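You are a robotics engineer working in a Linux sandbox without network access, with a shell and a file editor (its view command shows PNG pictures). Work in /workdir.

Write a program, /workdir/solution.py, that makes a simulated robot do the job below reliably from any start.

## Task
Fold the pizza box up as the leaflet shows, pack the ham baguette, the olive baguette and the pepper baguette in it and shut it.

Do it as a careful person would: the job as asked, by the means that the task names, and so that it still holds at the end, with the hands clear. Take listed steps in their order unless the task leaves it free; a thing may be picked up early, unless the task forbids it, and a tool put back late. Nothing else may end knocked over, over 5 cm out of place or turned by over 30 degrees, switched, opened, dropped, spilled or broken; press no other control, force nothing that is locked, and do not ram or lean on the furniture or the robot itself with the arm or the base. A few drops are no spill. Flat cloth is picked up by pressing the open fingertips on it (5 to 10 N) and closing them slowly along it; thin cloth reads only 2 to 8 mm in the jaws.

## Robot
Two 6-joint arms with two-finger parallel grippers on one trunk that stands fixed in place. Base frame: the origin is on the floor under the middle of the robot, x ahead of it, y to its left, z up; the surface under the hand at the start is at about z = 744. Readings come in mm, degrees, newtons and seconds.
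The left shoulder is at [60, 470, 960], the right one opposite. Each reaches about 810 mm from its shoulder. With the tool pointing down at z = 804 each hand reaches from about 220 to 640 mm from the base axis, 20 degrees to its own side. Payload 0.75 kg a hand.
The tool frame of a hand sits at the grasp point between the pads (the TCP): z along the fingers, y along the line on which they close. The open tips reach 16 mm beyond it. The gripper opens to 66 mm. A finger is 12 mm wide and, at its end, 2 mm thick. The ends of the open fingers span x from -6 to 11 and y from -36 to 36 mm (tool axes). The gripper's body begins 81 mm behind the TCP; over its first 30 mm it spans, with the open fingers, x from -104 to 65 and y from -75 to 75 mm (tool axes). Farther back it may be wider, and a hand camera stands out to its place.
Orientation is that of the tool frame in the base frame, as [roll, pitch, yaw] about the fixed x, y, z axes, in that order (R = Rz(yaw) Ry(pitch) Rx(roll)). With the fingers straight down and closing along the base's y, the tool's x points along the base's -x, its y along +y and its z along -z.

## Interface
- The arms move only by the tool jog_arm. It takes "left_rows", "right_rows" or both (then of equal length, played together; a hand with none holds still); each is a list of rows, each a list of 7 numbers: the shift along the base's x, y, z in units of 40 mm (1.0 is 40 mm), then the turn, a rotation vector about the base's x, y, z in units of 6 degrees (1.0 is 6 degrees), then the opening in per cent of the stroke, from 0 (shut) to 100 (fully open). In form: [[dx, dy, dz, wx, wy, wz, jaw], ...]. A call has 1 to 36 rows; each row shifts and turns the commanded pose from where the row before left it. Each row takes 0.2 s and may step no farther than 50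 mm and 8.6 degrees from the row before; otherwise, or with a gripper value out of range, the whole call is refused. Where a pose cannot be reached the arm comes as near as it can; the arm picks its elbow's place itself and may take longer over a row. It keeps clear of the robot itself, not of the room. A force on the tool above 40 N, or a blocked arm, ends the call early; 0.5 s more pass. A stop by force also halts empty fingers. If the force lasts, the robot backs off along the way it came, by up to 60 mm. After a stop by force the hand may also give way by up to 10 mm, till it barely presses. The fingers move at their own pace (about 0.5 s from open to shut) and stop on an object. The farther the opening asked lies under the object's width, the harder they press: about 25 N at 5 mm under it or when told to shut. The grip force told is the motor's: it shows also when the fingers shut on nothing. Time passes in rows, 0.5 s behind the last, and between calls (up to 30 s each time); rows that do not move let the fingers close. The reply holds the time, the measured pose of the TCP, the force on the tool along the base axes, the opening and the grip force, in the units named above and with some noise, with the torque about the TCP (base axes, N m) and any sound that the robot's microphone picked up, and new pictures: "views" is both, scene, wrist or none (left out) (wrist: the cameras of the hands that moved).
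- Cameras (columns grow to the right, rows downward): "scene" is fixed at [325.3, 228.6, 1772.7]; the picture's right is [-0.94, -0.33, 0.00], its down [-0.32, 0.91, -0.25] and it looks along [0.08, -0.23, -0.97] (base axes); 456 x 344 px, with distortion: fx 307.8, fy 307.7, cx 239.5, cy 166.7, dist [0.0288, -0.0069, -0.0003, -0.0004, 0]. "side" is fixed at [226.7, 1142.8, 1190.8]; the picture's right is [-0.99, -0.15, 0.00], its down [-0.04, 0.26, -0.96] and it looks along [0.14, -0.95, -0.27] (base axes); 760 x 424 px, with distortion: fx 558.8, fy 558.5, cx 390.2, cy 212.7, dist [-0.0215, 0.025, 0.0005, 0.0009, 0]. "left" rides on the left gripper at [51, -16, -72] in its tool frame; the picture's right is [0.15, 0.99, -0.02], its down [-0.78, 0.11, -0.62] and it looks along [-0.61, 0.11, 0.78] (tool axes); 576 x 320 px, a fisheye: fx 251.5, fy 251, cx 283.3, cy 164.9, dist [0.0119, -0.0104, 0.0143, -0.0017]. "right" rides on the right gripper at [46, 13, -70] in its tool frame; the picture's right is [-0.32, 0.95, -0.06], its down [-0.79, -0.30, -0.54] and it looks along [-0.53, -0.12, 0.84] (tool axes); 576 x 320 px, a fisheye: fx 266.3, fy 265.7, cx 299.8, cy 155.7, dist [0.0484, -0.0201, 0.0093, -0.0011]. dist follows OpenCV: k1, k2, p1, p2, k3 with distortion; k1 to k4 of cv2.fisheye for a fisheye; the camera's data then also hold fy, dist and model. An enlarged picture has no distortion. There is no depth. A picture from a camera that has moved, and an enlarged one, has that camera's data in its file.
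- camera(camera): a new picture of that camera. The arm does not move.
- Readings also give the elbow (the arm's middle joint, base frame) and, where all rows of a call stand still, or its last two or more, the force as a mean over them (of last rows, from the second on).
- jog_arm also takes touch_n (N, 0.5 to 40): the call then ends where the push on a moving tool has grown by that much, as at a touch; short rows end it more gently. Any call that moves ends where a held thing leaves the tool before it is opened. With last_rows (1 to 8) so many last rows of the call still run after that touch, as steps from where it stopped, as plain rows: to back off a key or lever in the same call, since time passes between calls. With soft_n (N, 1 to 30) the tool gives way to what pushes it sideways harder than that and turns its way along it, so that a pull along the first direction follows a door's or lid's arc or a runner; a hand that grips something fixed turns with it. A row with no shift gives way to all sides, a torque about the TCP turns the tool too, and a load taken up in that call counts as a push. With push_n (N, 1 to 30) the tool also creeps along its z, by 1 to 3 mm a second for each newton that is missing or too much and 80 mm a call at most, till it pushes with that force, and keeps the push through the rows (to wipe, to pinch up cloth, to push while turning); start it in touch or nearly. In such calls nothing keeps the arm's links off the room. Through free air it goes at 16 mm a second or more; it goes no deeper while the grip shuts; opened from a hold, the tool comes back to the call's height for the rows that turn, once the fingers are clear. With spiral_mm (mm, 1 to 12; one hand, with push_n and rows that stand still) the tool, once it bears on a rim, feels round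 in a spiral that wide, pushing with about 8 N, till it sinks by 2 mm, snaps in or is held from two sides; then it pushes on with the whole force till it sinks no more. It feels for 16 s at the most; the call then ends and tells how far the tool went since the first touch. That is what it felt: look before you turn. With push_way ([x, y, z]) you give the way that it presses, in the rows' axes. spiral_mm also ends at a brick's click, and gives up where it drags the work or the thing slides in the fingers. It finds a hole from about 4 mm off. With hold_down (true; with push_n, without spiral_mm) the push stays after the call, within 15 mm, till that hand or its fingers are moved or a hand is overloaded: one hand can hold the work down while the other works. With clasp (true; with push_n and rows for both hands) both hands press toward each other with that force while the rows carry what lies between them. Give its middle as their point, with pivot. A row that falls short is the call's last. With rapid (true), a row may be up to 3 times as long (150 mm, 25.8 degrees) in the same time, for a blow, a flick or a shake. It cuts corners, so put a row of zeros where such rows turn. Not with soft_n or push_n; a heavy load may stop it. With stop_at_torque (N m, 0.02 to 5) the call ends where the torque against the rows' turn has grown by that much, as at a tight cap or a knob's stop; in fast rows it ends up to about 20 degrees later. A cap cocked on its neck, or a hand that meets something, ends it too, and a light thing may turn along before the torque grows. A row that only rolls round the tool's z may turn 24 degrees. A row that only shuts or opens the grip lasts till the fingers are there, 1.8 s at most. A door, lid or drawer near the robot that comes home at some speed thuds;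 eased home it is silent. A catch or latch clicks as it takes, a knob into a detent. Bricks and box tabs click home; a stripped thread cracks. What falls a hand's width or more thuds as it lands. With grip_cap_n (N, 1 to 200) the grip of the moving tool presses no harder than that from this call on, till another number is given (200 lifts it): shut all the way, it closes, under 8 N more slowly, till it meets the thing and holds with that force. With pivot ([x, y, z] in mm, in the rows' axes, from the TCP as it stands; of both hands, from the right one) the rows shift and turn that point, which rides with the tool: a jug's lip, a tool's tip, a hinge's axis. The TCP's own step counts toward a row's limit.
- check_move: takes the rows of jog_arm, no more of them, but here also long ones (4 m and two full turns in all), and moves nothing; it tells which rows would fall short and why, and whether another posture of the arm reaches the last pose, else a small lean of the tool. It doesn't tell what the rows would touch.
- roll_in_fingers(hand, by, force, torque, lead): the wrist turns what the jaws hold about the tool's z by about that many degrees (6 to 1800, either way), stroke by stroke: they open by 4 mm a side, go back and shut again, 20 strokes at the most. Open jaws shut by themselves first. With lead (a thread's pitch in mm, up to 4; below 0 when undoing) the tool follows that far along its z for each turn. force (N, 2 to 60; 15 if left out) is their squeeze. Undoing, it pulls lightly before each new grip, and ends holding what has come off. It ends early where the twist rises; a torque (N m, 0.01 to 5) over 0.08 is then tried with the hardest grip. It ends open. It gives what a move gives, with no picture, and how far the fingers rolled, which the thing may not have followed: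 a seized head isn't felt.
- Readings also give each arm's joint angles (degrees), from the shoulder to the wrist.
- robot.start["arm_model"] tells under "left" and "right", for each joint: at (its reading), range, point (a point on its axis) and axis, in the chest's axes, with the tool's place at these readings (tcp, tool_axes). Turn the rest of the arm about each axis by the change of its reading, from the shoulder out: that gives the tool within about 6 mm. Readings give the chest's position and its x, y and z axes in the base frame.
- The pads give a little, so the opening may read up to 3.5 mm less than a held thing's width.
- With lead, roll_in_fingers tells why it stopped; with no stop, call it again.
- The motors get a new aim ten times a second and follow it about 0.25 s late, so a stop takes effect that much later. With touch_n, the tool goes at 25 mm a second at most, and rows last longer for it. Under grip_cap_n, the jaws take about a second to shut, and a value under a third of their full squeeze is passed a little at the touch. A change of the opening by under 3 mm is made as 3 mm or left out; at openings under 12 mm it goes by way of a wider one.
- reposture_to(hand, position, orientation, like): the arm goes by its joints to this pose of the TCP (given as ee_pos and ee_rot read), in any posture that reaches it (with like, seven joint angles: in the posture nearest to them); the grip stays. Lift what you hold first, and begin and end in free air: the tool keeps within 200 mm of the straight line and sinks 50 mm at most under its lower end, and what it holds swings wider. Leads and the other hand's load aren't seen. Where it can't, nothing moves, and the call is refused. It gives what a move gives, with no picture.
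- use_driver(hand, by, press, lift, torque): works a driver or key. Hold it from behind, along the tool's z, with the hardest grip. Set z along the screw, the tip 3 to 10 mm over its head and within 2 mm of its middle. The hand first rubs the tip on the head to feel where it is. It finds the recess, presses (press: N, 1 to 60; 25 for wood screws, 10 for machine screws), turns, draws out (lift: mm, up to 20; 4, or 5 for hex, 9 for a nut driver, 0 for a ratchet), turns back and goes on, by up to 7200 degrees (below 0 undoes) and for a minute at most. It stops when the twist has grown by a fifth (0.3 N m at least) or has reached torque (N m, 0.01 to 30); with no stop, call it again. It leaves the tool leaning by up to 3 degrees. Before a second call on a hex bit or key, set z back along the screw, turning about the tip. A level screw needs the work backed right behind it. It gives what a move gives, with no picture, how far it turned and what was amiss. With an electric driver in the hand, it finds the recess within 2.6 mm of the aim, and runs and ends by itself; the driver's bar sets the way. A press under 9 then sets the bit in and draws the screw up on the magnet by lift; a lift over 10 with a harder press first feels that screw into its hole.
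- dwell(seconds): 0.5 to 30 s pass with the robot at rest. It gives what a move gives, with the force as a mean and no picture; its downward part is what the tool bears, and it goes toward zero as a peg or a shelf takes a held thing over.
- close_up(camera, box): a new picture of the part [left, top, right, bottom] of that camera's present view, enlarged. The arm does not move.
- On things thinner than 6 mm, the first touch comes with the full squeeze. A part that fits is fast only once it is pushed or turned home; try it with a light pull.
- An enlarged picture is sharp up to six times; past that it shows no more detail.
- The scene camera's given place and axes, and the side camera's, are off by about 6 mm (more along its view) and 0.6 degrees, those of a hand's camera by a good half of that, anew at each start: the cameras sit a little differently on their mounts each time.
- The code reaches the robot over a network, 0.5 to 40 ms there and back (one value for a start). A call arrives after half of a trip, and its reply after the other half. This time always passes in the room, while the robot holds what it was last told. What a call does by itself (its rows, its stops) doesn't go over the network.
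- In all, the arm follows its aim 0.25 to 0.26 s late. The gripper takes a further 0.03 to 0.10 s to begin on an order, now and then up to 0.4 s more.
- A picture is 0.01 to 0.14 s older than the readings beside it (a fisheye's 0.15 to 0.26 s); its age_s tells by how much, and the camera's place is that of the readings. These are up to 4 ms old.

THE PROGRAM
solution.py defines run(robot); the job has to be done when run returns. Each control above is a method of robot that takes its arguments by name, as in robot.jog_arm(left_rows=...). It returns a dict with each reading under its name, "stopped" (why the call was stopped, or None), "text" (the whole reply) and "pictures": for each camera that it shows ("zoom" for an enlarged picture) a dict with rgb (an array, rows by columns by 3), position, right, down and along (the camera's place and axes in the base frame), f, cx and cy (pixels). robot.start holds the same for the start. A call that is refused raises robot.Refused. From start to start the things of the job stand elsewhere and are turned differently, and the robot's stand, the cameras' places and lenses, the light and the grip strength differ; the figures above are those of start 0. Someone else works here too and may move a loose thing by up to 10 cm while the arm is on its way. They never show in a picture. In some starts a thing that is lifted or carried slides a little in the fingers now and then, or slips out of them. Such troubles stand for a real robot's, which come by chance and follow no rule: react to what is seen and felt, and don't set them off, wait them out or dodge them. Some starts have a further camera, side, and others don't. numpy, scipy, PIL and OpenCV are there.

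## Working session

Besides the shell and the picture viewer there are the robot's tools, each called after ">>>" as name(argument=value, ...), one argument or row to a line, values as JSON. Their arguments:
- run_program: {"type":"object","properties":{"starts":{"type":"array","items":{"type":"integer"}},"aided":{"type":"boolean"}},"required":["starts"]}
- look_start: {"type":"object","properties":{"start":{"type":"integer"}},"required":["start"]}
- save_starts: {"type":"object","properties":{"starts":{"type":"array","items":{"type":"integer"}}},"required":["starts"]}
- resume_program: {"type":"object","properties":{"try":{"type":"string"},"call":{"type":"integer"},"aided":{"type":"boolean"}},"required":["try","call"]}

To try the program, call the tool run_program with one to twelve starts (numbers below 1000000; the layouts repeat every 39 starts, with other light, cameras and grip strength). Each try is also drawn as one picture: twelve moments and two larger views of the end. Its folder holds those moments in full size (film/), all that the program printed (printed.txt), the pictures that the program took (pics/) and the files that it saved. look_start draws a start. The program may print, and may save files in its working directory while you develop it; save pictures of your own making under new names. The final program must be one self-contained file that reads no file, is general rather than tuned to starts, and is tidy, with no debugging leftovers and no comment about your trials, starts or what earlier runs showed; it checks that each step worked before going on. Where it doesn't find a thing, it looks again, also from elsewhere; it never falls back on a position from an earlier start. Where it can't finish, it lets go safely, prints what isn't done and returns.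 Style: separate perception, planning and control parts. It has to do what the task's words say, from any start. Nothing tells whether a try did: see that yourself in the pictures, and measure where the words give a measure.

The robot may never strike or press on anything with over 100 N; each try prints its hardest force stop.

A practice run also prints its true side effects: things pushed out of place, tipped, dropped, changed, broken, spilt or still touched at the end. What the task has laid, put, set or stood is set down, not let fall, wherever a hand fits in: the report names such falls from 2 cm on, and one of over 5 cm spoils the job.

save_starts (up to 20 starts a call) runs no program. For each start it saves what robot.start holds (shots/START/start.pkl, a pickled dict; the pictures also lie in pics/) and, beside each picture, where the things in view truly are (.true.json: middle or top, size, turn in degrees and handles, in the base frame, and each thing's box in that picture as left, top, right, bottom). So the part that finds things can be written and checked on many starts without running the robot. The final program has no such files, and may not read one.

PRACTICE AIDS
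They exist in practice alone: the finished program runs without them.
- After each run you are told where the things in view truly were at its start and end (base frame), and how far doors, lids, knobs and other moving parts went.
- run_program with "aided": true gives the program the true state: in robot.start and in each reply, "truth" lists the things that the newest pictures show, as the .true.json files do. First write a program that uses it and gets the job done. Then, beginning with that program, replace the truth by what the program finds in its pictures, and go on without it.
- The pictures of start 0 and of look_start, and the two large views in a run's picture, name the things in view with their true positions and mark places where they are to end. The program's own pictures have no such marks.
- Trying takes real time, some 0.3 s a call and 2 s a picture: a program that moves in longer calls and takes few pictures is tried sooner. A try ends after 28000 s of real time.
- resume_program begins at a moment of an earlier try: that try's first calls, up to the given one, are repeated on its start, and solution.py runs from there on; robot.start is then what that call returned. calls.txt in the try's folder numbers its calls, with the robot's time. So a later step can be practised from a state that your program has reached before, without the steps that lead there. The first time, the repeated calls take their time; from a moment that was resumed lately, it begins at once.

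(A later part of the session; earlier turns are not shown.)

```bash
cd /workdir && cat src/d_stroke.py
```

```text
# ======================================================================================
# Planning: strokes, each in many variants, in the frame of the box
# ======================================================================================

ROLL = 21.0
FRONT = ("front", "rim", "inner", "far front ear", "near front ear")


@dataclass
class Key:
    """A pose of the hand, the folds expected there, the push to give, and mm a row on the way to it."""
    tip: np.ndarray
    rot: np.ndarray
    gap: float
    folds: dict = field(default_factory=dict)
    push: np.ndarray = field(default_factory=lambda: np.zeros(3))
    step: float = 8.0
    mark: str = ""


@dataclass
class Stroke:
    """Keys to go through, the panels that the fingers may touch, and the hardest push with its place."""
    keys: list
    touches: tuple
    cost: float = 0.0
    load: tuple = (np.zeros(3), np.zeros(3))

    def poses(self):
        return tuple(np.array([getattr(key, name) for key in self.keys]) for name in ("tip", "rot", "gap"))


def both_ways_round(strokes):
    return strokes + [replace(s, keys=[replace(key, rot=key.rot @ rz(180)) for key in s.keys]) for s in strokes]


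def hold_strokes(heading):
    """Open fingertips on the base, the hand leaning back from about `heading`."""
    rots = [rz(h) @ DOWN for h in range(0, 180, 45)]
    rots += [lean(heading + h, tilt) @ rz(heading + h) @ DOWN for h in (-45, -15, 15, 45) for tilt in (15, 28, 42)]
    return both_ways_round([Stroke([Key(vec(x, y, CARD), rot, STROKE)], ("base",))
                            for x, y, rot in product((-50, -25, 0, 25, 50), (-66, -33, 0, 33, 66), rots)])


def wall_grips(box):
    """Jaws astride a standing wall, ready to shut on it."""
    strokes = []
    for wall, along, roll, tilt in product(box.standing(), (-55, 0, 55), (-40, -20, 0, 20, 40), (-10, 0)):
        middle, axes = box.crease(wall)
        angle = box.folds[wall]
        rot = axes @ lean(180, 90 - angle + tilt) @ lean(90, roll) @ rz(-90) @ DOWN
        key = Key(middle + axes @ vec(30 * cos(angle) - 3.5 * (wall == "front"), along, 30 * sin(angle)), rot, 36.0)
        strokes.append(Stroke([key], FRONT if wall == "front" else (wall,), -tilt / 20))
    return both_ways_round(strokes)


class Hook:
    """The inner face of the outer finger at a panel's edge; places are taken from a crease on the table."""

    def __init__(self, box, panel, along, way):
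        middle, self.axes = box.crease(panel)
        self.origin, self.panel, self.way = middle + along * self.axes[:, 1], panel, way

    def key(self, out, up, slope, roll, skew=0.0, gap=STROKE, push=(0, 0), **more):
        rot = self.axes @ rz(self.way * skew) @ lean(180, slope) @ lean(90, self.way * roll) @ rz(90) @ DOWN
        tip = self.origin + self.axes @ vec(out, 0, up) + rot @ vec(-6 * self.way, gap / 2, 0)
        return Key(tip, rot, gap, push=self.axes @ vec(-push[0], 0, push[1]), **more)

    def catch(self, length, slope, push):
        """One corner of the tip presses on the edge and lifts it as the hand rolls; the other slips under."""
        table, press = -CARD / 2, (push, -2)
        return [self.key(length + 9, 40, slope, 0, 12),
                self.key(length + 9, 7, slope, 0, 12),
                self.key(length + 9, table, slope, 0, 12, push=(0, -5), step=3, mark="touch"),
                self.key(length + 1.5, table, slope, 0, 12, push=(push, -3), step=2, mark="touch"),
                self.key(length + 1.0, table, slope, ROLL / 2, 12, push=press, step=2),
                self.key(length + 0.3, table, slope, ROLL, 12, push=press, step=2, mark="rolled"),
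                self.key(length - 1.8, table, slope, ROLL, 0, push=press, step=2, mark="caught")]

    def under_edge(self, length, angle, depth, slope, roll, **more):
        """The edge, `length` from the crease and raised by `angle`, lies `depth` up the finger."""
        face = min(slope + 5, 90 - angle)
        out = length * cos(angle) + CARD / 2 * sin(angle) - depth * sin(face)
        up = length * sin(angle) - CARD / 2 * cos(angle) - depth * cos(face)
        return self.key(out, up, slope, roll, folds={self.panel: angle}, **more)

    def load(self, length, newtons):
        return self.origin + length * self.axes[:, 0], -newtons * self.axes[:, 0]


def lifted(key, height, shift=0.0, **more):
    return replace(key, tip=key.tip + height * UP + shift, **{"push": np.zeros(3), "step": 12.0, "mark": "", **more})


def side_strokes(box, side):
    """Catch a side wall and bend it well past upright, so that it springs back to standing."""
    strokes = []
    for along, way, slope in product((-70, -35, 0, 35, 70), (1, -1), (16, 12, 8)):
        hook = Hook(box, side, along, way)
        keys = hook.catch(48, slope, 18)
        for angle, depth, gap, push in ((12, 4, 66, (17, 4.5)), (22, 4, 66, (17, 4.5)), (36, 5, 66, (16, 1)),
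                                        (52, 8, 66, (9, 0)), (75, 14, 50, (5, 0)), (100, 14, 26, (4, 0)),
                                        (120, 14, 26, (4, -2)), (137, 13, 26, (4, -5)), (150, 12, 26, (2, -14))):
            keys.append(hook.under_edge(48, angle, depth, slope, ROLL, gap=gap, push=push, step=2 + angle / 35))
        keys[-1].mark = "crease"
        keys += [hook.under_edge(48, angle, 12, slope, ROLL, gap=26) for angle in (120, 88)]
        keys.append(lifted(keys[-1], 40, 8 * hook.axes[:, 0]))
        strokes.append(Stroke(keys, (side,), (16 - slope) / 16, hook.load(48, 18)))
    return both_ways_round(strokes)


def astride(normal, way, roll=0.0):
    """Tool axes for jaws that close along a panel's `normal` and point in its plane, `roll` off `way`."""
    return np.c_[np.cross(normal, way), normal, way] @ ry(roll)


def poke(spot, normal, rot, gap, depth, **more):
    """The outer finger, over its last `depth`, lies against a panel's outer face; its tip is beside `spot`."""
    corners = np.minimum(finger_points(0, (0, depth)), vec(99, 0, 99)) @ rot.T
    return Key(spot + gap / 2 * rot[:, 1] - (CARD / 2 + (corners @ normal).max()) * normal, rot, gap, **more)


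def ear_strokes(box, ear):
    """Turn an ear in with the jaws, so that its side stays upright, then sweep it well past square."""
    side, crease, way, _ = PANELS[ear]
    box = box.folded({side: min(box.folds[side], 85)})
    down = -np.sign(crease[0]) * box.frame(side)[0][:, 0]
    strokes = []
    for roll, last in product((-30, -15, 0, 15, 30), (60, 80, 100)):
        def face(angle):
            state = box.folded({ear: angle})
            return state.place(ear, crease + 32 * way), state.frame(ear)[0][:, 2]

        keys = [Key(face(angle)[0], astride(face(angle)[1], down, roll), 0.0, {ear: angle})
                for angle in np.linspace(box.folds[ear], last, 6)]
        rot, first = keys[-1].rot, replace(keys[0], gap=40.0)
        keys += [poke(*face(angle), rot, 10 + 32 * sin(angle - last), 22, folds={ear: angle}, step=5)
                 for angle in np.linspace(last, 135 if "front" in ear else 152, 5)]
        keys[-1].mark = "crease"
        keys += [replace(keys[-3], gap=40.0), Key(face(85)[0], rot, 40.0, {ear: 85})]
        keys = [lifted(first, 45), first, *keys, lifted(keys[-1], 45)]
        strokes.append(Stroke(keys, (ear,), (roll / 45) ** 2, (face(90)[0], 2.5 * face(90)[1])))
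    return both_ways_round(strokes)


def front_strokes(box, _):
    """Catch the far edge of the front wall's strip and raise it."""
    strokes = []
    for along, way, slope in product((-15, 15), (1, -1), (20, 14, 8)):
        hook = Hook(box, "front", along, way)
        keys = hook.catch(100, slope, 13)
        for length, angle, depth, push in ((99.5, 10, 4, (10, 1.5)), (98, 25, 6, (8, 2)), (98, 45, 13, (4, 2)),
                                           (99, 68, 17, (2, 0)), (100, 92, 17, (2, 0)), (100, 72, 14, (0, 0)),
                                           (101, 50, 10, (0, 0)), (108, 45, 0, (0, 0))):
            keys.append(hook.under_edge(length, angle, depth, slope, ROLL, push=push, step=3 + angle / 15))
        keys.append(lifted(keys[-1], 30))
        strokes.append(Stroke(keys, FRONT, (20 - slope) / 20, hook.load(100, 13)))
    return both_ways_round(strokes)


def roll_strokes(box, _):
    """Roll rim and inner wall over the ears with one finger, the other behind the wall; squeeze the tabs home."""
    rest = vec(*(box.folds[name] for name in FRONT[:3]))
    upright = vec(90, max(rest[1], 20), rest[2])
    strokes = []
    for along, slope, roll in product((-15, 15), (36, 28, 20), (-24, -12, 0, 12, 24)):
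        def on_inner(angles, lever, room, force, tilt=slope, **more):
            folds = dict(zip(FRONT, angles))
            state = box.folded(folds)
            spot, normal = state.place("inner", PANELS["inner"][1] + vec(along, lever, 0)), state.frame("inner")[0][:, 2]
            rot = astride(vec(0, -cos(tilt), sin(tilt)), vec(0, -sin(tilt), -cos(tilt)), roll)
            corners = np.maximum(finger_points(0, (0, 18)), vec(-99, 0, -99)) @ rot.T
            tip = spot - (CARD / 2 + (corners @ normal).max()) * normal
            gap = min((PANELS["front"][1][1] + CARD / 2 + room - tip[1]) / cos(tilt), STROKE)
            return Key(tip - gap / 2 * rot[:, 1], rot, gap, folds, force * normal, 5, **more)

        first = on_inner(rest, 28, 200, 0)
        keys = [lifted(first, 45, vec(0, 12, 0)), lifted(first, 0, vec(0, 12, 0)), first,
                on_inner((rest + upright) / 2, 26, 200, 2), on_inner(upright, 20, 200, 4, mark="up"),
                on_inner((90, 52, 10), 14, 14, 8, mark="rim"), on_inner((87, 72, 10), 11, 4, 12, mark="rim"),
                on_inner((85, 88, 6), 11, 3.5, 16, mark="crease")]
        for front, inner, lever, part, force in ((87, 8, 27, 0.8, 7), (88, 30, 27, 0.6, 8), (89, 50, 27, 0.35, 5),
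                                                 (90, 66, 28, 0, 3), (90, 66, 43, 0, 0)):
            keys.append(on_inner((front, 90, inner), lever, (90 - front) / 2, force, part * slope, mark="inner"))
        keys.append(replace(on_inner((90, 90, 90), 39, 0, 0, 0), gap=0.0, mark="tabs"))
        keys.append(replace(keys[-1], gap=30.0, mark=""))
        keys.append(lifted(keys[-1], 70))
        strokes.append(Stroke(keys, FRONT, (roll / 36) ** 2 + (slope < 25) / 2, (vec(along, 96, 0), vec(0, -8, 0))))
    return both_ways_round(strokes)


def on_panel(box, panel, spot, way, folds, roll=0.0, gap=0.0, **more):
    """Jaws astride a panel with their tips at `spot`, pointing in `way` (both in the flat cut's axes)."""
    rot, shift = box.folded(folds).frame(panel)
    return Key(rot @ spot + shift, astride(rot[:, 2], rot @ way, roll), gap, folds, **more)


def on_flap(box, along, back, lid, flap, pull=0.0, roll=0.0, **more):
    key = on_panel(box, "flap", PANELS["flap"][1] + vec(along, -12, 0), vec(0, 1, 0),
                   {"back": back, "lid": lid, "flap": flap}, roll, **more)
    return replace(key, push=-pull * key.rot[:, 2])


def back_strokes(box, _):
    """Catch the lid's flap, grip it, and pull back wall and lid upright."""
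    strokes = []
    for along, way, slope in product((-35, 0, 35), (1, -1), (20, 12)):
        hook = Hook(box, "back", along, way)
        keys = hook.catch(269, slope, 11)
        for length, angle, depth, tilt, roll, push in ((269, 3, 4, 34, ROLL, 6), (268, 10, 12, 50, 12, 2),
                                                       (267, 22, 27, 60, 0, 0)):
            keys.append(hook.under_edge(length, angle, depth, tilt, roll, push=(push, 0), step=3 + angle / 3, mark="up"))
        keys.append(on_flap(box, along, 14, 12, 3, step=5, mark="grip"))
        keys += [on_flap(box, along, back, lid, 0, pull, step=20, mark="pull")
                 for back, lid, pull in ((36, 6, 6), (54, 3, 7), (72, 2, 8), (91, 6, 8))]
        keys[-1].mark = "set"
        keys += [on_flap(box, along, back, lid, 0, step=24) for back, lid in ((72, 5), (53, 1))]
        keys.append(replace(keys[-1], gap=STROKE, step=8))
        keys.append(lifted(keys[-1], 0, -50 * keys[-1].rot[:, 2]))
        strokes.append(Stroke(keys, ("lid", "flap"), (20 - slope) / 20, hook.load(269, 11)))
    return both_ways_round(strokes)


def wing_strokes(box, wing):
    """Grip a wing from the flap's end and turn it in."""
    _, crease, way, _ = PANELS[wing]
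    strokes = []
    for start, most in product((0, 15), (134, 124)):
        keys = [on_panel(box, wing, crease + 27 * way + vec(0, -48, 0), vec(0, 1, 0), {wing: angle},
                         way[0] * np.interp(angle, (20, 110), (start, 26)))
                for angle in (*np.linspace(box.folds[wing], most, 7), 100, 0.58 * most)]
        keys[-3].mark = "set"
        first, last = replace(keys[0], gap=50.0), replace(keys[-1], gap=30.0)
        keys = [lifted(first, 0, -65 * first.rot[:, 2]), first, *keys, last, lifted(last, 0, -65 * last.rot[:, 2])]
        strokes.append(Stroke(keys, (wing, "lid", "flap"), (134 - most) / 10 + (15 - start) / 30))
    return both_ways_round(strokes)


def pinch_strokes(box, wing):
    """One finger pushes a wing over while the other bears behind the lid; they pinch it nearly flat."""
    middle, axes = box.crease(wing)
    out, inside, crease = axes[:, 0], axes[:, 2], box.frame("lid")[0][:, 1]
    strokes = []
    for roll, part in product((-5, 10, 25, 40), (1, 0.7, 0.4)):
        lead = max(finger_size(depth)[0] * cos(roll) - depth * sin(roll) for depth in (0, 18))

        def pinch(reach, height, room, skew, push=0.0, **more):
            normal = cos(part * skew) * inside + sin(part * skew) * out
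            across = cos(part * skew) * out - sin(part * skew) * inside
            gap = min((height + CARD / 2 + room) / cos(part * skew), STROKE)
            tip = middle - 54 * crease + reach * out + height * inside + lead * across - gap / 2 * normal
            folds = {wing: max(atan2(height, reach), box.folds[wing])}
            return Key(tip, astride(normal, cos(roll) * crease - sin(roll) * across), gap, folds, -push * out, 4, **more)

        first = pinch(26, 28, 16, 45)
        keys = [first, pinch(6, 25, 8, 45), pinch(-8, 25, 3, 30, 3), pinch(-24, 24, 0, 4, 5, mark="p"),
                pinch(-27, 9, 0, 0, 2, mark="set"), pinch(-20, 26, 3, 8), pinch(0, 26, 8, 35), first]
        away = lifted(first, 0, -90 * first.rot[:, 2])
        strokes.append(Stroke([away, *keys, away], (wing, "lid", "flap"), 1 - part + (roll < 0),
                              (middle - 54 * crease, -4 * out)))
    return both_ways_round(strokes)


def flap_strokes(box, _):
    """Grip the flap and turn it in, but no farther than square: its spring is what holds the lid shut."""
    back, lid, flap = (box.folds[name] for name in ("back", "lid", "flap"))
    strokes = []
    for along, roll in product((-30, 0, 30), (-20, 0, 20)):
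        keys = [on_flap(box, along, back, lid, angle, roll=roll, step=12) for angle in (*np.linspace(flap, 92, 7), 70, 50)]
        keys[-3].mark = "set"
        first, last = replace(keys[0], gap=50.0), replace(keys[-1], gap=40.0)
        keys = [lifted(first, 0, -55 * first.rot[:, 2]), first, *keys, last, lifted(last, 0, -55 * last.rot[:, 2])]
        strokes.append(Stroke(keys, ("lid", "flap"), abs(roll) / 40))
    return both_ways_round(strokes)


def swing_strokes(box):
    """Swing the lid over with two fingertips till the wings are inside; later, back the box from behind."""
    back, lid = box.folds["back"], box.folds["lid"]
    strokes = []
    for along, first, last in product((-20, 0, 20), (14, 24), (40, 46, 52)):
        def on_lid(back, lid, lever, part, room=0.0, **more):
            folds, slope = {"back": back, "lid": lid}, first + part * (last - first)
            rot, shift = box.folded(folds).frame("lid")
            tip = shift + rot @ (PANELS["lid"][1] + vec(along, -lever, -CARD / 2 - room - 6 * abs(cos(back + lid - slope))))
            return Key(tip, lean(90, 90 - slope) @ rz(90) @ DOWN, STROKE, folds, step=10, **more)

        under = on_lid(back, lid, 158, 0, 20)
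        stop = Key(vec(along, -98.1 - 6 * sin(last), 36), on_lid(90, 70, 90, 1).rot, STROKE, {"back": 90, "lid": 72})
        keys = [lifted(under, 0, -50 * under.rot[:, 2]), under, on_lid(62, lid + 6, 152, 0.3, mark="p"),
                on_lid(88, 14 + lid / 2, 142, 0.7, mark="p"), on_lid(90, 32, 130, 1, mark="p"), on_lid(90, 42, 100, 1, mark="p"),
                on_lid(90, 53, 82, 1, mark="p"), on_lid(90, 64, 74, 1, push=-2 * UP, mark="over"),
                on_lid(90, 68, 62, 1, 20), lifted(stop, 45, vec(0, -12, 0)), lifted(stop, 0, vec(0, -12, 0)),
                replace(stop, step=3, mark="over"), lifted(stop, 0, vec(0, -12, 0)), lifted(stop, 60, vec(0, -40, 0))]
        strokes.append(Stroke(keys, ("lid", "flap", "back"), abs(along) / 40 + (first > 20) / 2))
    forks = Stroke([key for s in tuck_strokes(box) for key in s.keys[:2]], ()).poses()
    return [replace(s, cost=s.cost + penalty(hands_apart(Stroke(s.keys[7:], ()).poses(), forks).min() - 8, 20))
            for s in both_ways_round(strokes)]


def stop_strokes():
    """Fingertips before the front wall, so that the box cannot slide away; the hand leans clear of the flap."""
    strokes = []
    for along, (tilt, twist, gap) in product((-20, 0, 20), ((32, 90, STROKE), (45, 90, STROKE), (45, 0, 0), (55, 0, 0))):
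        stop = Key(vec(along, 101 + 3 * sin(twist), 33), lean(-90, tilt) @ rz(twist) @ DOWN, gap, step=3, mark="over")
        aside = lifted(stop, 55, vec(0, 35, 0))
        strokes.append(Stroke([aside, lifted(stop, 2, vec(0, 10, 0)), stop, lifted(stop, 20, vec(0, 25, 0)), aside],
                              FRONT, abs(along) / 40 + cos(twist)))
    return both_ways_round(strokes)


def tuck_strokes(box):
    """Fork the lid's front corner, tuck the flap in and press the lid home."""
    rest = box.folds["flap"]
    strokes = []
    for along, roll, back in product((-25, 0, 25), (-20, 0, 20), (37, 28)):
        def fork(lid, flap, lever, push=(0, 0), **more):
            folds = {"back": 90, "lid": lid, "flap": flap}
            top, front = (box.folded(folds).place(panel, PANELS["flap"][1] + vec(along, y, -CARD / 2))
                          for panel, y in (("lid", back), ("flap", -lever)))
            across = unit(front - top)
            way = rx(-90) @ across
            return Key((top + front) / 2 - 6 * abs(sin(roll)) * way, astride(across, way, roll),
                       np.linalg.norm(front - top), folds, -vec(0, *push), 3, **more)

        held, home = fork(68, rest, 28, mark="over"), fork(90, 8, 26, (0, 6), mark="set")
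        keys = [lifted(held, 40), held, fork(69, (rest + 95) / 2, 28, (3, 0), mark="p"), fork(71, 90, 27, (5, 0), mark="p"),
                fork(75, 97, 25, (6, 0), mark="p"), fork(81, 98, 20, (6, 2), mark="p"), fork(82, 70, 23, mark="p"), fork(83, 12, 26), home,
                lifted(home, 8, step=2, mark="p"), lifted(home, 60)]
        strokes.append(Stroke(keys, ("lid", "flap", *FRONT), abs(along) / 40 + abs(roll) / 20))
    return both_ways_round(strokes)
```

```bash
cd /workdir && cat src/e_plan.py
```

```text
# ======================================================================================
# Planning: the choice of hands, strokes, the box's place, and routes through the air
# ======================================================================================


def penalty(margin, comfortable):
    """Nothing for a comfortable margin, rising to 3 as it shrinks, and endless where there is none."""
    return np.where(margin >= 0, 3 * np.clip(1 - margin / comfortable, 0, 1) ** 2, np.inf)


def posture_cost(q):
    """Cost of joint paths (..., keys, 6) that come near the joints' limits or the wrist's dead point."""
    margins = np.minimum(q - JOINT_LOW, JOINT_HIGH - q).min(-2)
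    jump = np.abs(np.diff(q, axis=-2)).max((-1, -2), initial=0)
    return penalty(margins, vec(5, 7, 5, 20, 14, 10)).sum(-1) + penalty(60 - jump, 35)


def spared_points(touches):
    return np.concatenate([np.full(len(points), 97.0 * (name in touches)) for name, points in SURFACES.items()])


@dataclass
class Room:
    """What stands round the box, and the outline of the table as far as it is known."""
    blocks: list
    table: Block

    def clearance(self, points):
        return np.minimum.reduce([block.distance(points) for block in self.blocks])

    def inset(self, points):
        return -self.table.distance(points)


@dataclass
class Plan:
    cost: float = np.inf
    box: Box = None
    hands: tuple = ()
    strokes: tuple = ()


class Planner:
    """Picks among the variants of a stroke, for the box where it stands or where it could be slid to."""

    def __init__(self, chains, room, box, places=None):
        self.chains, self.room, self.box = chains, room, box
        self.places = places or [box]
        self.rots = np.array([place.rot for place in self.places])
        self.origins = np.array([place.origin for place in self.places])
        self.surfaces = {}

    def surface(self, folds):
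        tag = tuple(folds.items())
        if tag not in self.surfaces:
            self.surfaces[tag] = self.box.at_origin().folded(folds).surface()
        return self.surfaces[tag]

    def everywhere(self, points, which=slice(None)):
        return self.origins[which, None] + points @ self.rots[which].transpose(0, 2, 1)

    def cost(self, hand, stroke, surfaces=None):
        """Cost of a stroke for one hand, at each place."""
        tips, rots, gaps = stroke.poses()
        cost = posture_cost(self.chains[hand].solve(self.everywhere(tips), self.rots[:, None] @ rots))
        good = np.isfinite(cost)
        if not good.any():
            return cost
        points = hand_points(tips, rots, gaps)
        if surfaces is None:
            surfaces = np.array([self.surface(key.folds) for key in stroke.keys])
        card = hand_distance(surfaces, tips, rots, gaps, spared_points(stroke.touches))
        card = np.where(surfaces[..., 2] > CARD, card, np.inf).min()
        cost += stroke.cost + penalty(card - 3, 10) + penalty(points[:, 8:, 2].min() - 4, 6)
        if np.isfinite(cost).any():
            cost[good] += penalty(self.room.clearance(self.everywhere(points.reshape(-1, 3), good)).min(1) - 5, 14)
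            on_table = points[[key.mark == "touch" for key in stroke.keys], :4].reshape(-1, 3)
            cost[good] += penalty(self.room.inset(self.everywhere(on_table, good)).min(1, initial=99) - 2, 10)
        return cost

    def place_cost(self, states):
        """Cost of sliding the box to each place, and of its raised panels coming near other things there."""
        shift = np.linalg.norm(self.origins - self.box.origin, axis=1)
        swing = np.abs([place.yaw - self.box.yaw for place in self.places])
        raised = self.everywhere(states[states[:, 2] > 3 * CARD][::5])
        return (shift + swing > 1) + shift / 150 + swing / 50 + penalty(self.room.clearance(raised).min(1), 12)

    def with_holder(self, strokes):
        """The best stroke for one hand together with a hold on the base for the other."""
        states = np.unique(np.concatenate([self.surface(key.folds) for key in strokes[0].keys]).round(), axis=0)
        place_cost, best = self.place_cost(states), Plan()
        every_state = np.array([self.surface(key.folds) for key in strokes[0].keys[::2]])
        for worker, holder in (HANDS, HANDS[::-1]):
            works = sorted(((self.cost(worker, s) + place_cost, s) for s in strokes), key=lambda w: w[0].min())
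            if works[0][0].min() >= best.cost:
                continue
            towards = -self.box.local(self.chains[holder].shoulder)
            holds = [(self.cost(holder, h, every_state), h) for h in hold_strokes(atan2(towards[1], towards[0]))]
            holds = [(cost, h) for cost, h in holds if np.isfinite(cost).any()]
            if not holds:
                continue
            hold_costs = np.array([cost for cost, _ in holds])
            held = Stroke([h.keys[0] for _, h in holds], ()).poses()
            for cost, stroke in works[:40]:
                if cost.min() >= best.cost:
                    break
                twist = np.cross(stroke.load[0] - held[0], stroke.load[1])[:, 2]
                pair = penalty(hands_apart(stroke.poses(), held) - 6, 22) + (twist / 650) ** 2
                total = cost + hold_costs + pair[:, None]
                h, p = np.unravel_index(total.argmin(), total.shape)
                if total[h, p] < best.cost:
                    best = Plan(total[h, p], self.places[p], (worker, holder), (stroke, holds[h][1]))
        return best

    def in_turn(self, parts, hands):
        """The best stroke of each part, for hands that work clear of each other."""
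        states = np.concatenate([self.surface(key.folds) for strokes in parts for key in strokes[0].keys])
        costs = [np.array([self.cost(hand, s) for s in strokes]) for hand, strokes in zip(hands, parts)]
        total = self.place_cost(states) + sum(cost.min(0) for cost in costs)
        p = total.argmin()
        return Plan(total[p], self.places[p], hands, [strokes[cost[:, p].argmin()] for strokes, cost in zip(parts, costs)])

    def for_sliding(self):
        """The hand and the hold, on a wall if one stands, that suit all the places."""
        options = []
        for hand in HANDS:
            towards = -self.box.local(self.chains[hand].shoulder)
            for hold in wall_grips(self.box.at_origin()) or hold_strokes(atan2(towards[1], towards[0])):
                key = hold.keys[0]
                q = self.chains[hand].solve(self.everywhere(key.tip[None])[:, 0], self.rots @ key.rot)
                cost = self.cost(hand, hold).max() + posture_cost(q) + 4 * key.rot[2, 2] + np.linalg.norm(key.tip) / 200
                options.append((cost, hand, hold))
        cost, hand, hold = min(options, key=lambda option: option[0])
        if not np.isfinite(cost):
            raise Trouble("no hand can slide the box")
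        return hand, hold


def hands_apart(moving, standing):
    """For each standing pose of one hand, its least distance from the other hand in all its moving poses."""
    one = hand_distance(hand_points(*standing).reshape(-1, 3), *moving).min(0).reshape(len(standing[0]), -1)
    return np.minimum(one.min(1), hand_distance(hand_points(*moving).reshape(-1, 3), *standing).min(1))


def places_within_sliding(box, room):
    """Places that the box can be slid to without leaving the table or meeting other things."""
    shape = box.at_origin().surface()[::3]
    least = [min(8.0, block.distance(box.origin + shape @ box.rot.T).min()) for block in room.blocks]
    shifts = np.array(list(product(range(-144, 145, 12), range(-75, 226, 25), [0])), float)
    shifts = shifts[[room.inset(box.origin + shift) > min(45, room.inset(box.origin) - 1) for shift in shifts]]
    places = []
    for swing in range(-63, 64, 9) if box.standing() else [0]:
        free = np.ones(len(shifts), bool)
        for part in (1, 0.66, 0.33):
            points = box.origin + part * shifts[free, None] + shape @ rz(box.yaw + part * swing).T
            free[free] = np.all([b.distance(points).min(1) >= d - 0.1 for b, d in zip(room.blocks, least)], axis=0)
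        if abs(box.yaw + swing) < max(45, abs(box.yaw) + 1):
            places += [Box(box.origin + shift, box.yaw + swing, box.folds) for shift in shifts[free]]
    return places


def in_base_frame(keys, box):
    return [replace(key, tip=box.at(*key.tip), rot=box.rot @ key.rot, push=box.rot @ key.push) for key in keys]


class Route:
    """An arm's way through the air, row by row, by straight lines in its joints."""

    def __init__(self, chain, corners, gaps):
        self.joints = [corners[0]]
        for a, b in zip(corners, corners[1:]):
            rates = np.array([chain.jacobian(a + t * (b - a)) @ (b - a) for t in (0, 0.5, 1)]).reshape(3, 2, 3)
            rows = int(max((np.linalg.norm(rates, axis=2) / (42, 7.6)).max(), np.abs(b - a).max() / 11)) + 1
            self.joints += list(np.linspace(a, b, rows + 1)[1:])
        frames = [chain.frames(q) for q in self.joints]
        self.gaps = np.linspace(*gaps, len(frames))
        self.rots = np.array([frame[3] for frame in frames])
        self.tips = np.array([frame[2] for frame in frames]) + TIP * self.rots[:, :, 2]
        self.forearm = np.array([np.linspace(frame[0][2], frame[0][3], 8) for frame in frames])
        self.points = hand_points(self.tips, self.rots, self.gaps)

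    def distance(self, points, rows=slice(None)):
        """Least distance of points (the same for all rows, or a set for each) from hand and forearm."""
        hand = hand_distance(points, self.tips[rows], self.rots[rows], self.gaps[rows]).min(1)
        forearm = np.linalg.norm(points[..., None, ::2, :] - self.forearm[rows, :, None], axis=-1).min((1, 2)) - 35
        return np.minimum(hand, forearm)


def crowding(clearances, wanted):
    """Cost of a way that comes nearer to something than `wanted`, and nearer than its own ends do."""
    rows = np.arange(len(clearances))
    allowed = np.minimum(wanted, np.minimum(clearances[0] + 2 * rows, clearances[-1] + 2 * rows[::-1]))
    return 2 * (allowed - clearances).max() + 200 * np.any(clearances < np.minimum(allowed, 4) - 1)


def parked(hand):
    return vec(-12 if hand == "left" else 12, -8, 105, 0, 70, 0)


def plan_routes(chains, room, box, starts, goals):
    """Rows of (joints, gap) that take the hands from their starts to their goals, each a (joints, gap)."""
    card, options = box.surface(), []
    card = card[card[:, 2] > box.origin[2] + CARD] if max(box.folds.values()) > 10 else card[::8]
    for hand in HANDS:
        (a, from_gap), (b, to_gap) = starts[hand], goals.get(hand, starts[hand])
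        rise, back = vec(0, -1, 0, 0, 0, 0), vec(0, -1, 1, 0, 0, 0)
        detours = [[]] + [[a + up * rise + near * back, b + up * rise + near * back]
                          for up, near in ((5, 0), (12, 0), (24, 0), (40, 0), (10, 15), (20, 30))]
        detours += [[a + up * rise, parked(hand), b + up * rise] for up in (10, 30)]
        routes = [Route(chains[hand], [a, *detour, b], (from_gap, to_gap))
                  for detour in (detours if hand in goals else [[]])]
        costs = [crowding(np.minimum.reduce([r.distance(card), room.clearance(r.points).min(1),
                                             r.points[..., 2].min(1) - box.origin[2]]), 25) for r in routes]
        options.append(sorted(zip(costs, routes), key=lambda option: option[0] + len(option[1].joints)))
    best = np.inf, None
    for (cost_a, a), (cost_b, b) in product(*options):
        for waits in ((0, 0), (0, len(a.joints) // 2), (len(b.joints) // 2, 0), (0, len(a.joints)), (len(b.joints), 0)):
            length = max(waits[0] + len(a.joints), waits[1] + len(b.joints))
            if cost_a + cost_b + length >= best[0]:
                continue
            i, j = (np.clip(np.arange(length) - wait, 0, len(r.joints) - 1) for wait, r in zip(waits, (a, b)))
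            apart = np.minimum(a.distance(b.points[j], i), b.distance(a.points[i], j))
            cost = cost_a + cost_b + length + crowding(apart, 30)
            if cost < best[0]:
                best = cost, {hand: [(r.joints[k], r.gaps[k]) for k in rows[1:]]
                              for hand, r, rows in zip(HANDS, (a, b), (i, j)) if hand in goals}
    return best
```

```bash
cd /workdir && cat src/f_ctl.py src/g_job.py
```

```text
# ======================================================================================
# Control
# ======================================================================================


class Trouble(Exception):
    """A step cannot be carried out."""


class Servo:
    """Makes up for the soft joints: their give under load, and their friction.

    It learns the offset between the robot's commanded pose and the one tracked here (6 numbers)
    and how much the friction of the shoulder and the elbow differs from the usual (2 numbers).
    """

    GIVE = vec(0.25, 0.2, 0.12, 0.4, 0.2, 2.0)
    FRICTION = vec(0.17, 0.48, 0.4, 0.2, 0.25, 0.2)
    LOAD_FRICTION = vec(0, 0.09, 0, 0, 0, 0)
    SCATTER = vec(0.16, 0.22, 0.3, 0.33, 0.26, 0.4)

    def __init__(self, chain):
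        self.chain = chain
        self.mean = np.zeros(8)
        self.cov = np.diag(vec(2.5, 2.5, 6, 1.2, 1.2, 0.6, 0.08, 0.08) ** 2)

    def band(self, q):
        extra = vec(0, *self.mean[6:], 0, 0, 0)
        return self.FRICTION + self.LOAD_FRICTION * np.abs(self.chain.gravity(q)) + extra

    def command(self, q, sense, push):
        """The pose to command so that joints moving in `sense` rest at `q` and press with `push`."""
        torque = self.chain.gravity(q) - np.degrees(self.chain.jacobian(q)[:3].T @ push) / 1000
        tcp, rot = self.chain.pose(q - self.GIVE * torque + self.band(q) * sense)
        return tcp - self.mean[:3], rot @ turn(-self.mean[3:6])

    def learn(self, wanted, reached, sense, travel):
        """Update from the end of a move through free air."""
        use = travel > self.band(reached) + 0.3
        if not use.any() or abs(reached[4]) < 12 or reached[2] < 25:
            return
        inverse = np.linalg.inv(self.chain.jacobian(reached))
        inverse[:, 3:] = inverse[:, 3:] @ self.chain.pose(reached)[1]
        h = np.c_[inverse, -np.diag(sense)[:, 1:3]][use]
        gain = self.cov @ h.T @ np.linalg.inv(h @ self.cov @ h.T + np.diag(self.SCATTER[use] ** 2))
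        self.mean = self.mean + gain @ (reached - wanted)[use]
        self.cov = self.cov - gain @ h @ self.cov + np.diag(vec(0.1, 0.1, 0.15, 0.02, 0.02, 0.02, 0, 0) ** 2)


class Arm:
    """One arm. Poses are true ones, of the point midway between the fingertips."""

    def __init__(self, name, start):
        self.name = name
        model = start["arm_model"][name]
        self.chain = Chain(vec(*start["chest position"]) + vec(*model["point"][1]))
        self.signs = np.where([1, 0, 0, 1, 0, 1], np.sign(model["axis"][0][2]), 1)
        self.servo = Servo(self.chain)
        self.zero_error = np.zeros(6)
        self.read(start)
        self.gap = self.width
        self.restart()

    def read(self, reply):
        rot = Rotation.from_euler("xyz", reply[self.name + "_ee_rot"], degrees=True).as_matrix()
        self.read_pose = vec(*reply[self.name + "_ee_pos"]), rot
        coarse = vec(*reply[self.name + "_joint angles"])[[0, 1, 3, 4, 5, 6]] * self.signs
        fine = self.chain.joints(*self.read_pose)
        self.q_read = fine if np.abs(fine - coarse).max() < 3 else coarse
        self.width = reply[self.name + "_grip_width"]
        self.force = vec(*reply[self.name + "_contact_force"])

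    def restart(self):
        """Take up the commanded pose afresh from where the arm rests."""
        self.sense, self.travel, self.push = np.zeros(6), np.zeros(6), np.zeros(3)
        self.q_aim = self.q_read.copy()
        self.sent = self.servo.command(self.q_read, self.sense, self.push)
        self.servo.cov = self.servo.cov + np.diag(vec(2, 2, 3.5, 0.5, 0.5, 0.4, 0, 0) ** 2)

    @property
    def q(self):
        return self.q_read + self.zero_error

    @property
    def pose(self):
        return self.chain.tip_pose(self.q)

    @property
    def aim(self):
        return Key(*self.chain.tip_pose(self.q_aim + self.zero_error), self.gap, push=self.push)

    def line(self, keys):
        """Rows of (joints, gap, push) on straight lines through keys."""
        last, q, path = self.aim, self.q_aim + self.zero_error, []
        for key in keys:
            swing = turn_of(key.rot @ last.rot.T)
            n = int(max(np.linalg.norm(key.tip - last.tip) / key.step, np.linalg.norm(swing) / min(key.step, 6.5),
                        abs(key.gap - last.gap) / (3 * key.step)) + 0.8) or 1
            for t in np.arange(1, n + 1) / n:
                before, q = q, self.chain.solve(last.tip + t * (key.tip - last.tip), turn(t * swing) @ last.rot)
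                jump = np.abs(q - before).max()
                if not jump < 50:
                    raise Trouble(f"the {self.name} hand cannot reach {np.round(key.tip)}")
                path += [(part, last.gap + t * (key.gap - last.gap), last.push + t * (key.push - last.push))
                         for part in np.linspace(before, q, int(jump / 12) + 2)[1:]]
            last = key
        return path

    def rows_to(self, q, gap, push):
        """The rows that take the joints to `q`, with sag and friction made up for."""
        q = q - self.zero_error
        change = q - self.q_aim
        sense = np.where(np.abs(change) > 0.01, np.sign(change), self.sense)
        self.travel = np.where(sense == self.sense, self.travel, 0) + np.abs(change)
        tcp, rot = self.servo.command(q, sense, push)
        shift, swing = tcp - self.sent[0], turn_of(rot @ self.sent[1].T)
        self.sense, self.q_aim, self.sent, self.gap, self.push = sense, q, (tcp, rot), gap, push
        n = int(max(np.linalg.norm(shift) / 49, np.linalg.norm(swing) / 8.5)) + 1
        return [[*(shift / 40 / n).tolist(), *(swing / 6 / n).tolist(), self.jaw]] * n

    @property
    def jaw(self):
        return float(np.clip(100 * self.gap / STROKE, 0, 100))


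class Rig:
    """The robot's two arms."""

    def __init__(self, robot):
        self.robot = robot
        self.arms = {name: Arm(name, robot.start) for name in HANDS}
        self.chains = {name: arm.chain for name, arm in self.arms.items()}
        self.clicks = 0

    def call(self, control, **arguments):
        reply = getattr(self.robot, control)(**arguments)
        if "left_ee_pos" in reply:
            for arm in self.arms.values():
                arm.read(reply)
        self.clicks += sum(line.count("click") for line in reply["text"].splitlines() if line.startswith("heard"))
        return reply

    def play(self, paths, free=False, carrying=False, **options):
        """Run paths ({arm: [(joints, gap, push), ...]}) together."""
        length = max(len(path) for path in paths.values())
        done = stops = 0
        while done < length:
            rows, steps = {arm: [] for arm in paths}, []
            while done < length and len(steps) <= 32:
                for arm, path in paths.items():
                    rows[arm] += arm.rows_to(*path[min(done, len(path) - 1)])
                steps += [done] * (max(len(r) for r in rows.values()) - len(steps))
                for arm in paths:
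                    rows[arm] += [[0.0] * 6 + [arm.jaw]] * (len(steps) - len(rows[arm]))
                done += 1
            reply = self.call("jog_arm", **{arm.name + "_rows": r for arm, r in rows.items()}, **options)
            stopped = reply["stopped"]
            if stopped:
                for arm in paths:
                    arm.restart()
                stops += 1
                if carrying or stops > 6 or "held thing" not in stopped:
                    raise Trouble(stopped)
                done = steps[max(int(re.search(r"row (\d+)|$", stopped)[1] or 0) - 2, 0)]
            elif "out of reach" in reply["text"]:
                raise Trouble("a pose is out of reach")
        for arm in paths:
            if free:
                arm.servo.learn(arm.q_aim, arm.q_read, arm.sense, arm.travel)
            arm.travel = np.zeros(6)

    def follow(self, arm, keys, holder=None, **options):
        """Go through keys; a holder braces against the level part of their push."""
        paths = {arm: arm.line(keys)}
        if holder:
            q, down = holder.q_aim + holder.zero_error, holder.push[2]
            paths[holder] = [(q, holder.gap, vec(*-push[:2], down)) for _, _, push in paths[arm]]
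        self.play(paths, **options)

    def reach(self, arm, most=24.0):
        """Bear harder in the way of the present push till the hand has got to its aim."""
        q, key = arm.q_aim + arm.zero_error, arm.aim
        way, force = unit(key.push), np.linalg.norm(key.push)
        while force <= most and way @ (key.tip - arm.pose[0]) > 0.7:
            arm.q_aim = arm.q_read.copy()
            self.play({arm: [(q, key.gap, way * (force - 2))]})
            force += min(0.8 + 0.6 * way @ (key.tip - arm.pose[0]), 4)

    def travel(self, room, box, goals):
        """Take hands through the air to their goals: a key, or joint angles."""
        starts = {hand: (arm.q_aim + arm.zero_error, arm.gap) for hand, arm in self.arms.items()}
        goals = {hand: (self.chains[hand].solve(goal.tip, goal.rot), goal.gap) if isinstance(goal, Key)
                 else (goal, STROKE) for hand, goal in goals.items()}
        if not all(np.isfinite(q).all() for q, _ in goals.values()):
            raise Trouble("a hand cannot reach where it is needed")
        cost, routes = plan_routes(self.chains, room, box, starts, goals)
        if cost > 200:
            raise Trouble("there is no free way for the hands")
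        self.play({self.arms[hand]: [(q, gap, np.zeros(3)) for q, gap in rows] for hand, rows in routes.items()},
                  free=True)

    def press(self, arm, key, newtons):
        """Set the hand down at a key, then bear straight down from where it rests."""
        self.follow(arm, [lifted(key, 8), replace(key, push=-6 * UP, step=4)])
        arm.q_aim, arm.sense = arm.q_read.copy(), vec(0, 1, 0, 0, 0, 0)
        self.play({arm: [(arm.q, arm.gap, -newtons * UP)]})


# ======================================================================================
# The job
# ======================================================================================

HOLD = 22.0
TRIES = 1


class Job:
    def __init__(self, robot):
        self.rig = Rig(robot)
        self.box = self.room = None

    def let_go(self):
        pressing = [arm for arm in self.rig.arms.values() if arm.push.any()]
        if pressing:
            self.rig.play({arm: arm.line([lifted(arm.aim, 0), lifted(arm.aim, 45, step=15)]) for arm in pressing})

    def slide(self, goal):
        """Slide the box over the table, by a wall or, while it is flat, under two fingertips."""
        stages = [Box(self.box.origin + t * (goal.origin - self.box.origin),
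                      self.box.yaw + t * (goal.yaw - self.box.yaw), self.box.folds) for t in np.linspace(0, 1, 4)]
        hand, hold = Planner(self.rig.chains, self.room, self.box, stages).for_sliding()
        arm, keys = self.rig.arms[hand], [in_base_frame(hold.keys, stage)[0] for stage in stages]
        self.let_go()
        self.rig.travel(self.room, self.box, {h: lifted(keys[0], 45) if h == hand else parked(h) for h in HANDS})
        if self.box.standing():
            self.rig.follow(arm, [keys[0], *(replace(key, gap=0.0, step=10) for key in keys), keys[-1],
                                  lifted(keys[-1], 45)])
        else:
            self.rig.press(arm, keys[0], 16)
            pull = arm.push + 7 * unit(keys[-1].tip - keys[0].tip)
            self.rig.follow(arm, [lifted(key, arm.aim.tip[2] - key.tip[2], push=pull, step=6) for key in keys])
            self.let_go()
        self.box = goal
        self.look()

    def plan(self, choices):
        """The best plan among several sets of strokes; the box is first slid elsewhere if that helps much."""
        def best(places):
            plans = [Planner(self.rig.chains, self.room, self.box, places).with_holder(s) for s in choices]
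            return min(plans, key=lambda plan: plan.cost)

        for good_enough in (3, 5, 8, np.inf):
            here = best(None)
            if here.cost <= good_enough:
                break
            elsewhere = best(places_within_sliding(self.box, self.room))
            if not elsewhere.cost < here.cost - 0.5:
                break
            self.slide(elsewhere.box)
        if not np.isfinite(here.cost):
            raise Trouble("the hands find no room for the next fold")
        return here

    def perform(self, plan):
        worker, holder = (self.rig.arms[hand] for hand in plan.hands)
        keys, (hold,) = (in_base_frame(stroke.keys, self.box) for stroke in plan.strokes)
        self.let_go()
        self.rig.travel(self.room, self.box, {holder.name: lifted(hold, 45), worker.name: keys[0]})
        self.rig.press(holder, hold, HOLD)
        self.run_keys(worker, keys[1:], holder)

    def shut(self, plan):
        """The hands take turns: each goes on till it holds the box or the lid for the other."""
        left, right = self.rig.arms.values()
        stop, swing, tuck = (in_base_frame(stroke.keys, self.box) for stroke in plan.strokes)

        def go_on(arm, keys):
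            count = [*(key.mark for key in keys), "over"].index("over") + 1
            self.run_keys(arm, keys[:count], left if arm is right else right)
            self.box = self.box.folded(keys[count - 1].folds if count <= len(keys) else {})
            del keys[:count]

        self.let_go()
        self.rig.travel(self.room, self.box, {"left": stop.pop(0), "right": swing.pop(0)})
        for arm, keys in ((left, stop), (right, swing), (left, stop)):
            go_on(arm, keys)
        self.rig.travel(self.room, self.box, {"left": tuck.pop(0)})
        for arm, keys in ((left, tuck), (right, swing), (left, tuck), (right, swing)):
            go_on(arm, keys)

    def run_keys(self, worker, keys, holder):
        group, shift = [], np.zeros(3)
        for key in keys:
            group.append(replace(key, tip=key.tip + shift))
            if key.mark or key is keys[-1]:
                self.rig.follow(worker, group, holder)
                group = []
                self.note(key, worker)
            if key.mark == "touch":
                way = unit(key.push * vec(1, 1, np.hypot(*key.push[:2]) < 1))
                shift += way * (way @ (worker.pose[0] - key.tip - shift))
            if key.mark == "crease":
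                self.rig.reach(worker)
            if key.mark in ("crease", "set"):
                self.rig.call("dwell", seconds=5)
            if key.mark == "tabs":
                self.seat_tabs(worker, holder)

    def seat_tabs(self, worker, holder):
        """Squeeze the double wall shut, then hold it lightly so that the tabs can drop into their slots."""
        grip = worker.aim
        for push in ((0, 0, 5), (0, 6, 5), (0, 12, 5), (0, 12, -8), (0, 18, 5)):
            if worker.width > 10:
                self.rig.follow(worker, [replace(grip, push=self.box.rot @ push)] * 4, holder)
                self.note(grip, worker)
        for squeeze, tilt in ((10, 0), (9, 4), (7, 4), (7, 0), (6, 6)):
            if self.rig.clicks < 2:
                key = replace(grip, rot=turn(tilt * self.box.rot[:, 0]) @ grip.rot, push=-8 * UP)
                self.rig.follow(worker, [key] * 10, holder, grip_cap_n=squeeze)
                self.note(grip, worker)
        self.rig.follow(worker, [replace(grip, gap=16.0)], holder, grip_cap_n=200)

    def fold(self, make_strokes, panels, enough):
        """Fold each of the panels till it rests at `enough` or more."""
        for _ in range(len(panels) + TRIES):
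            left = [panel for panel in panels if self.box.folds[panel] < enough]
            if not left:
                return
            self.perform(self.plan([make_strokes(self.box.at_origin(), panel) for panel in left]))
            self.look()
        if any(self.box.folds[panel] < enough for panel in panels):
            raise Trouble(f"the {left[0]} panel does not stay folded")
```

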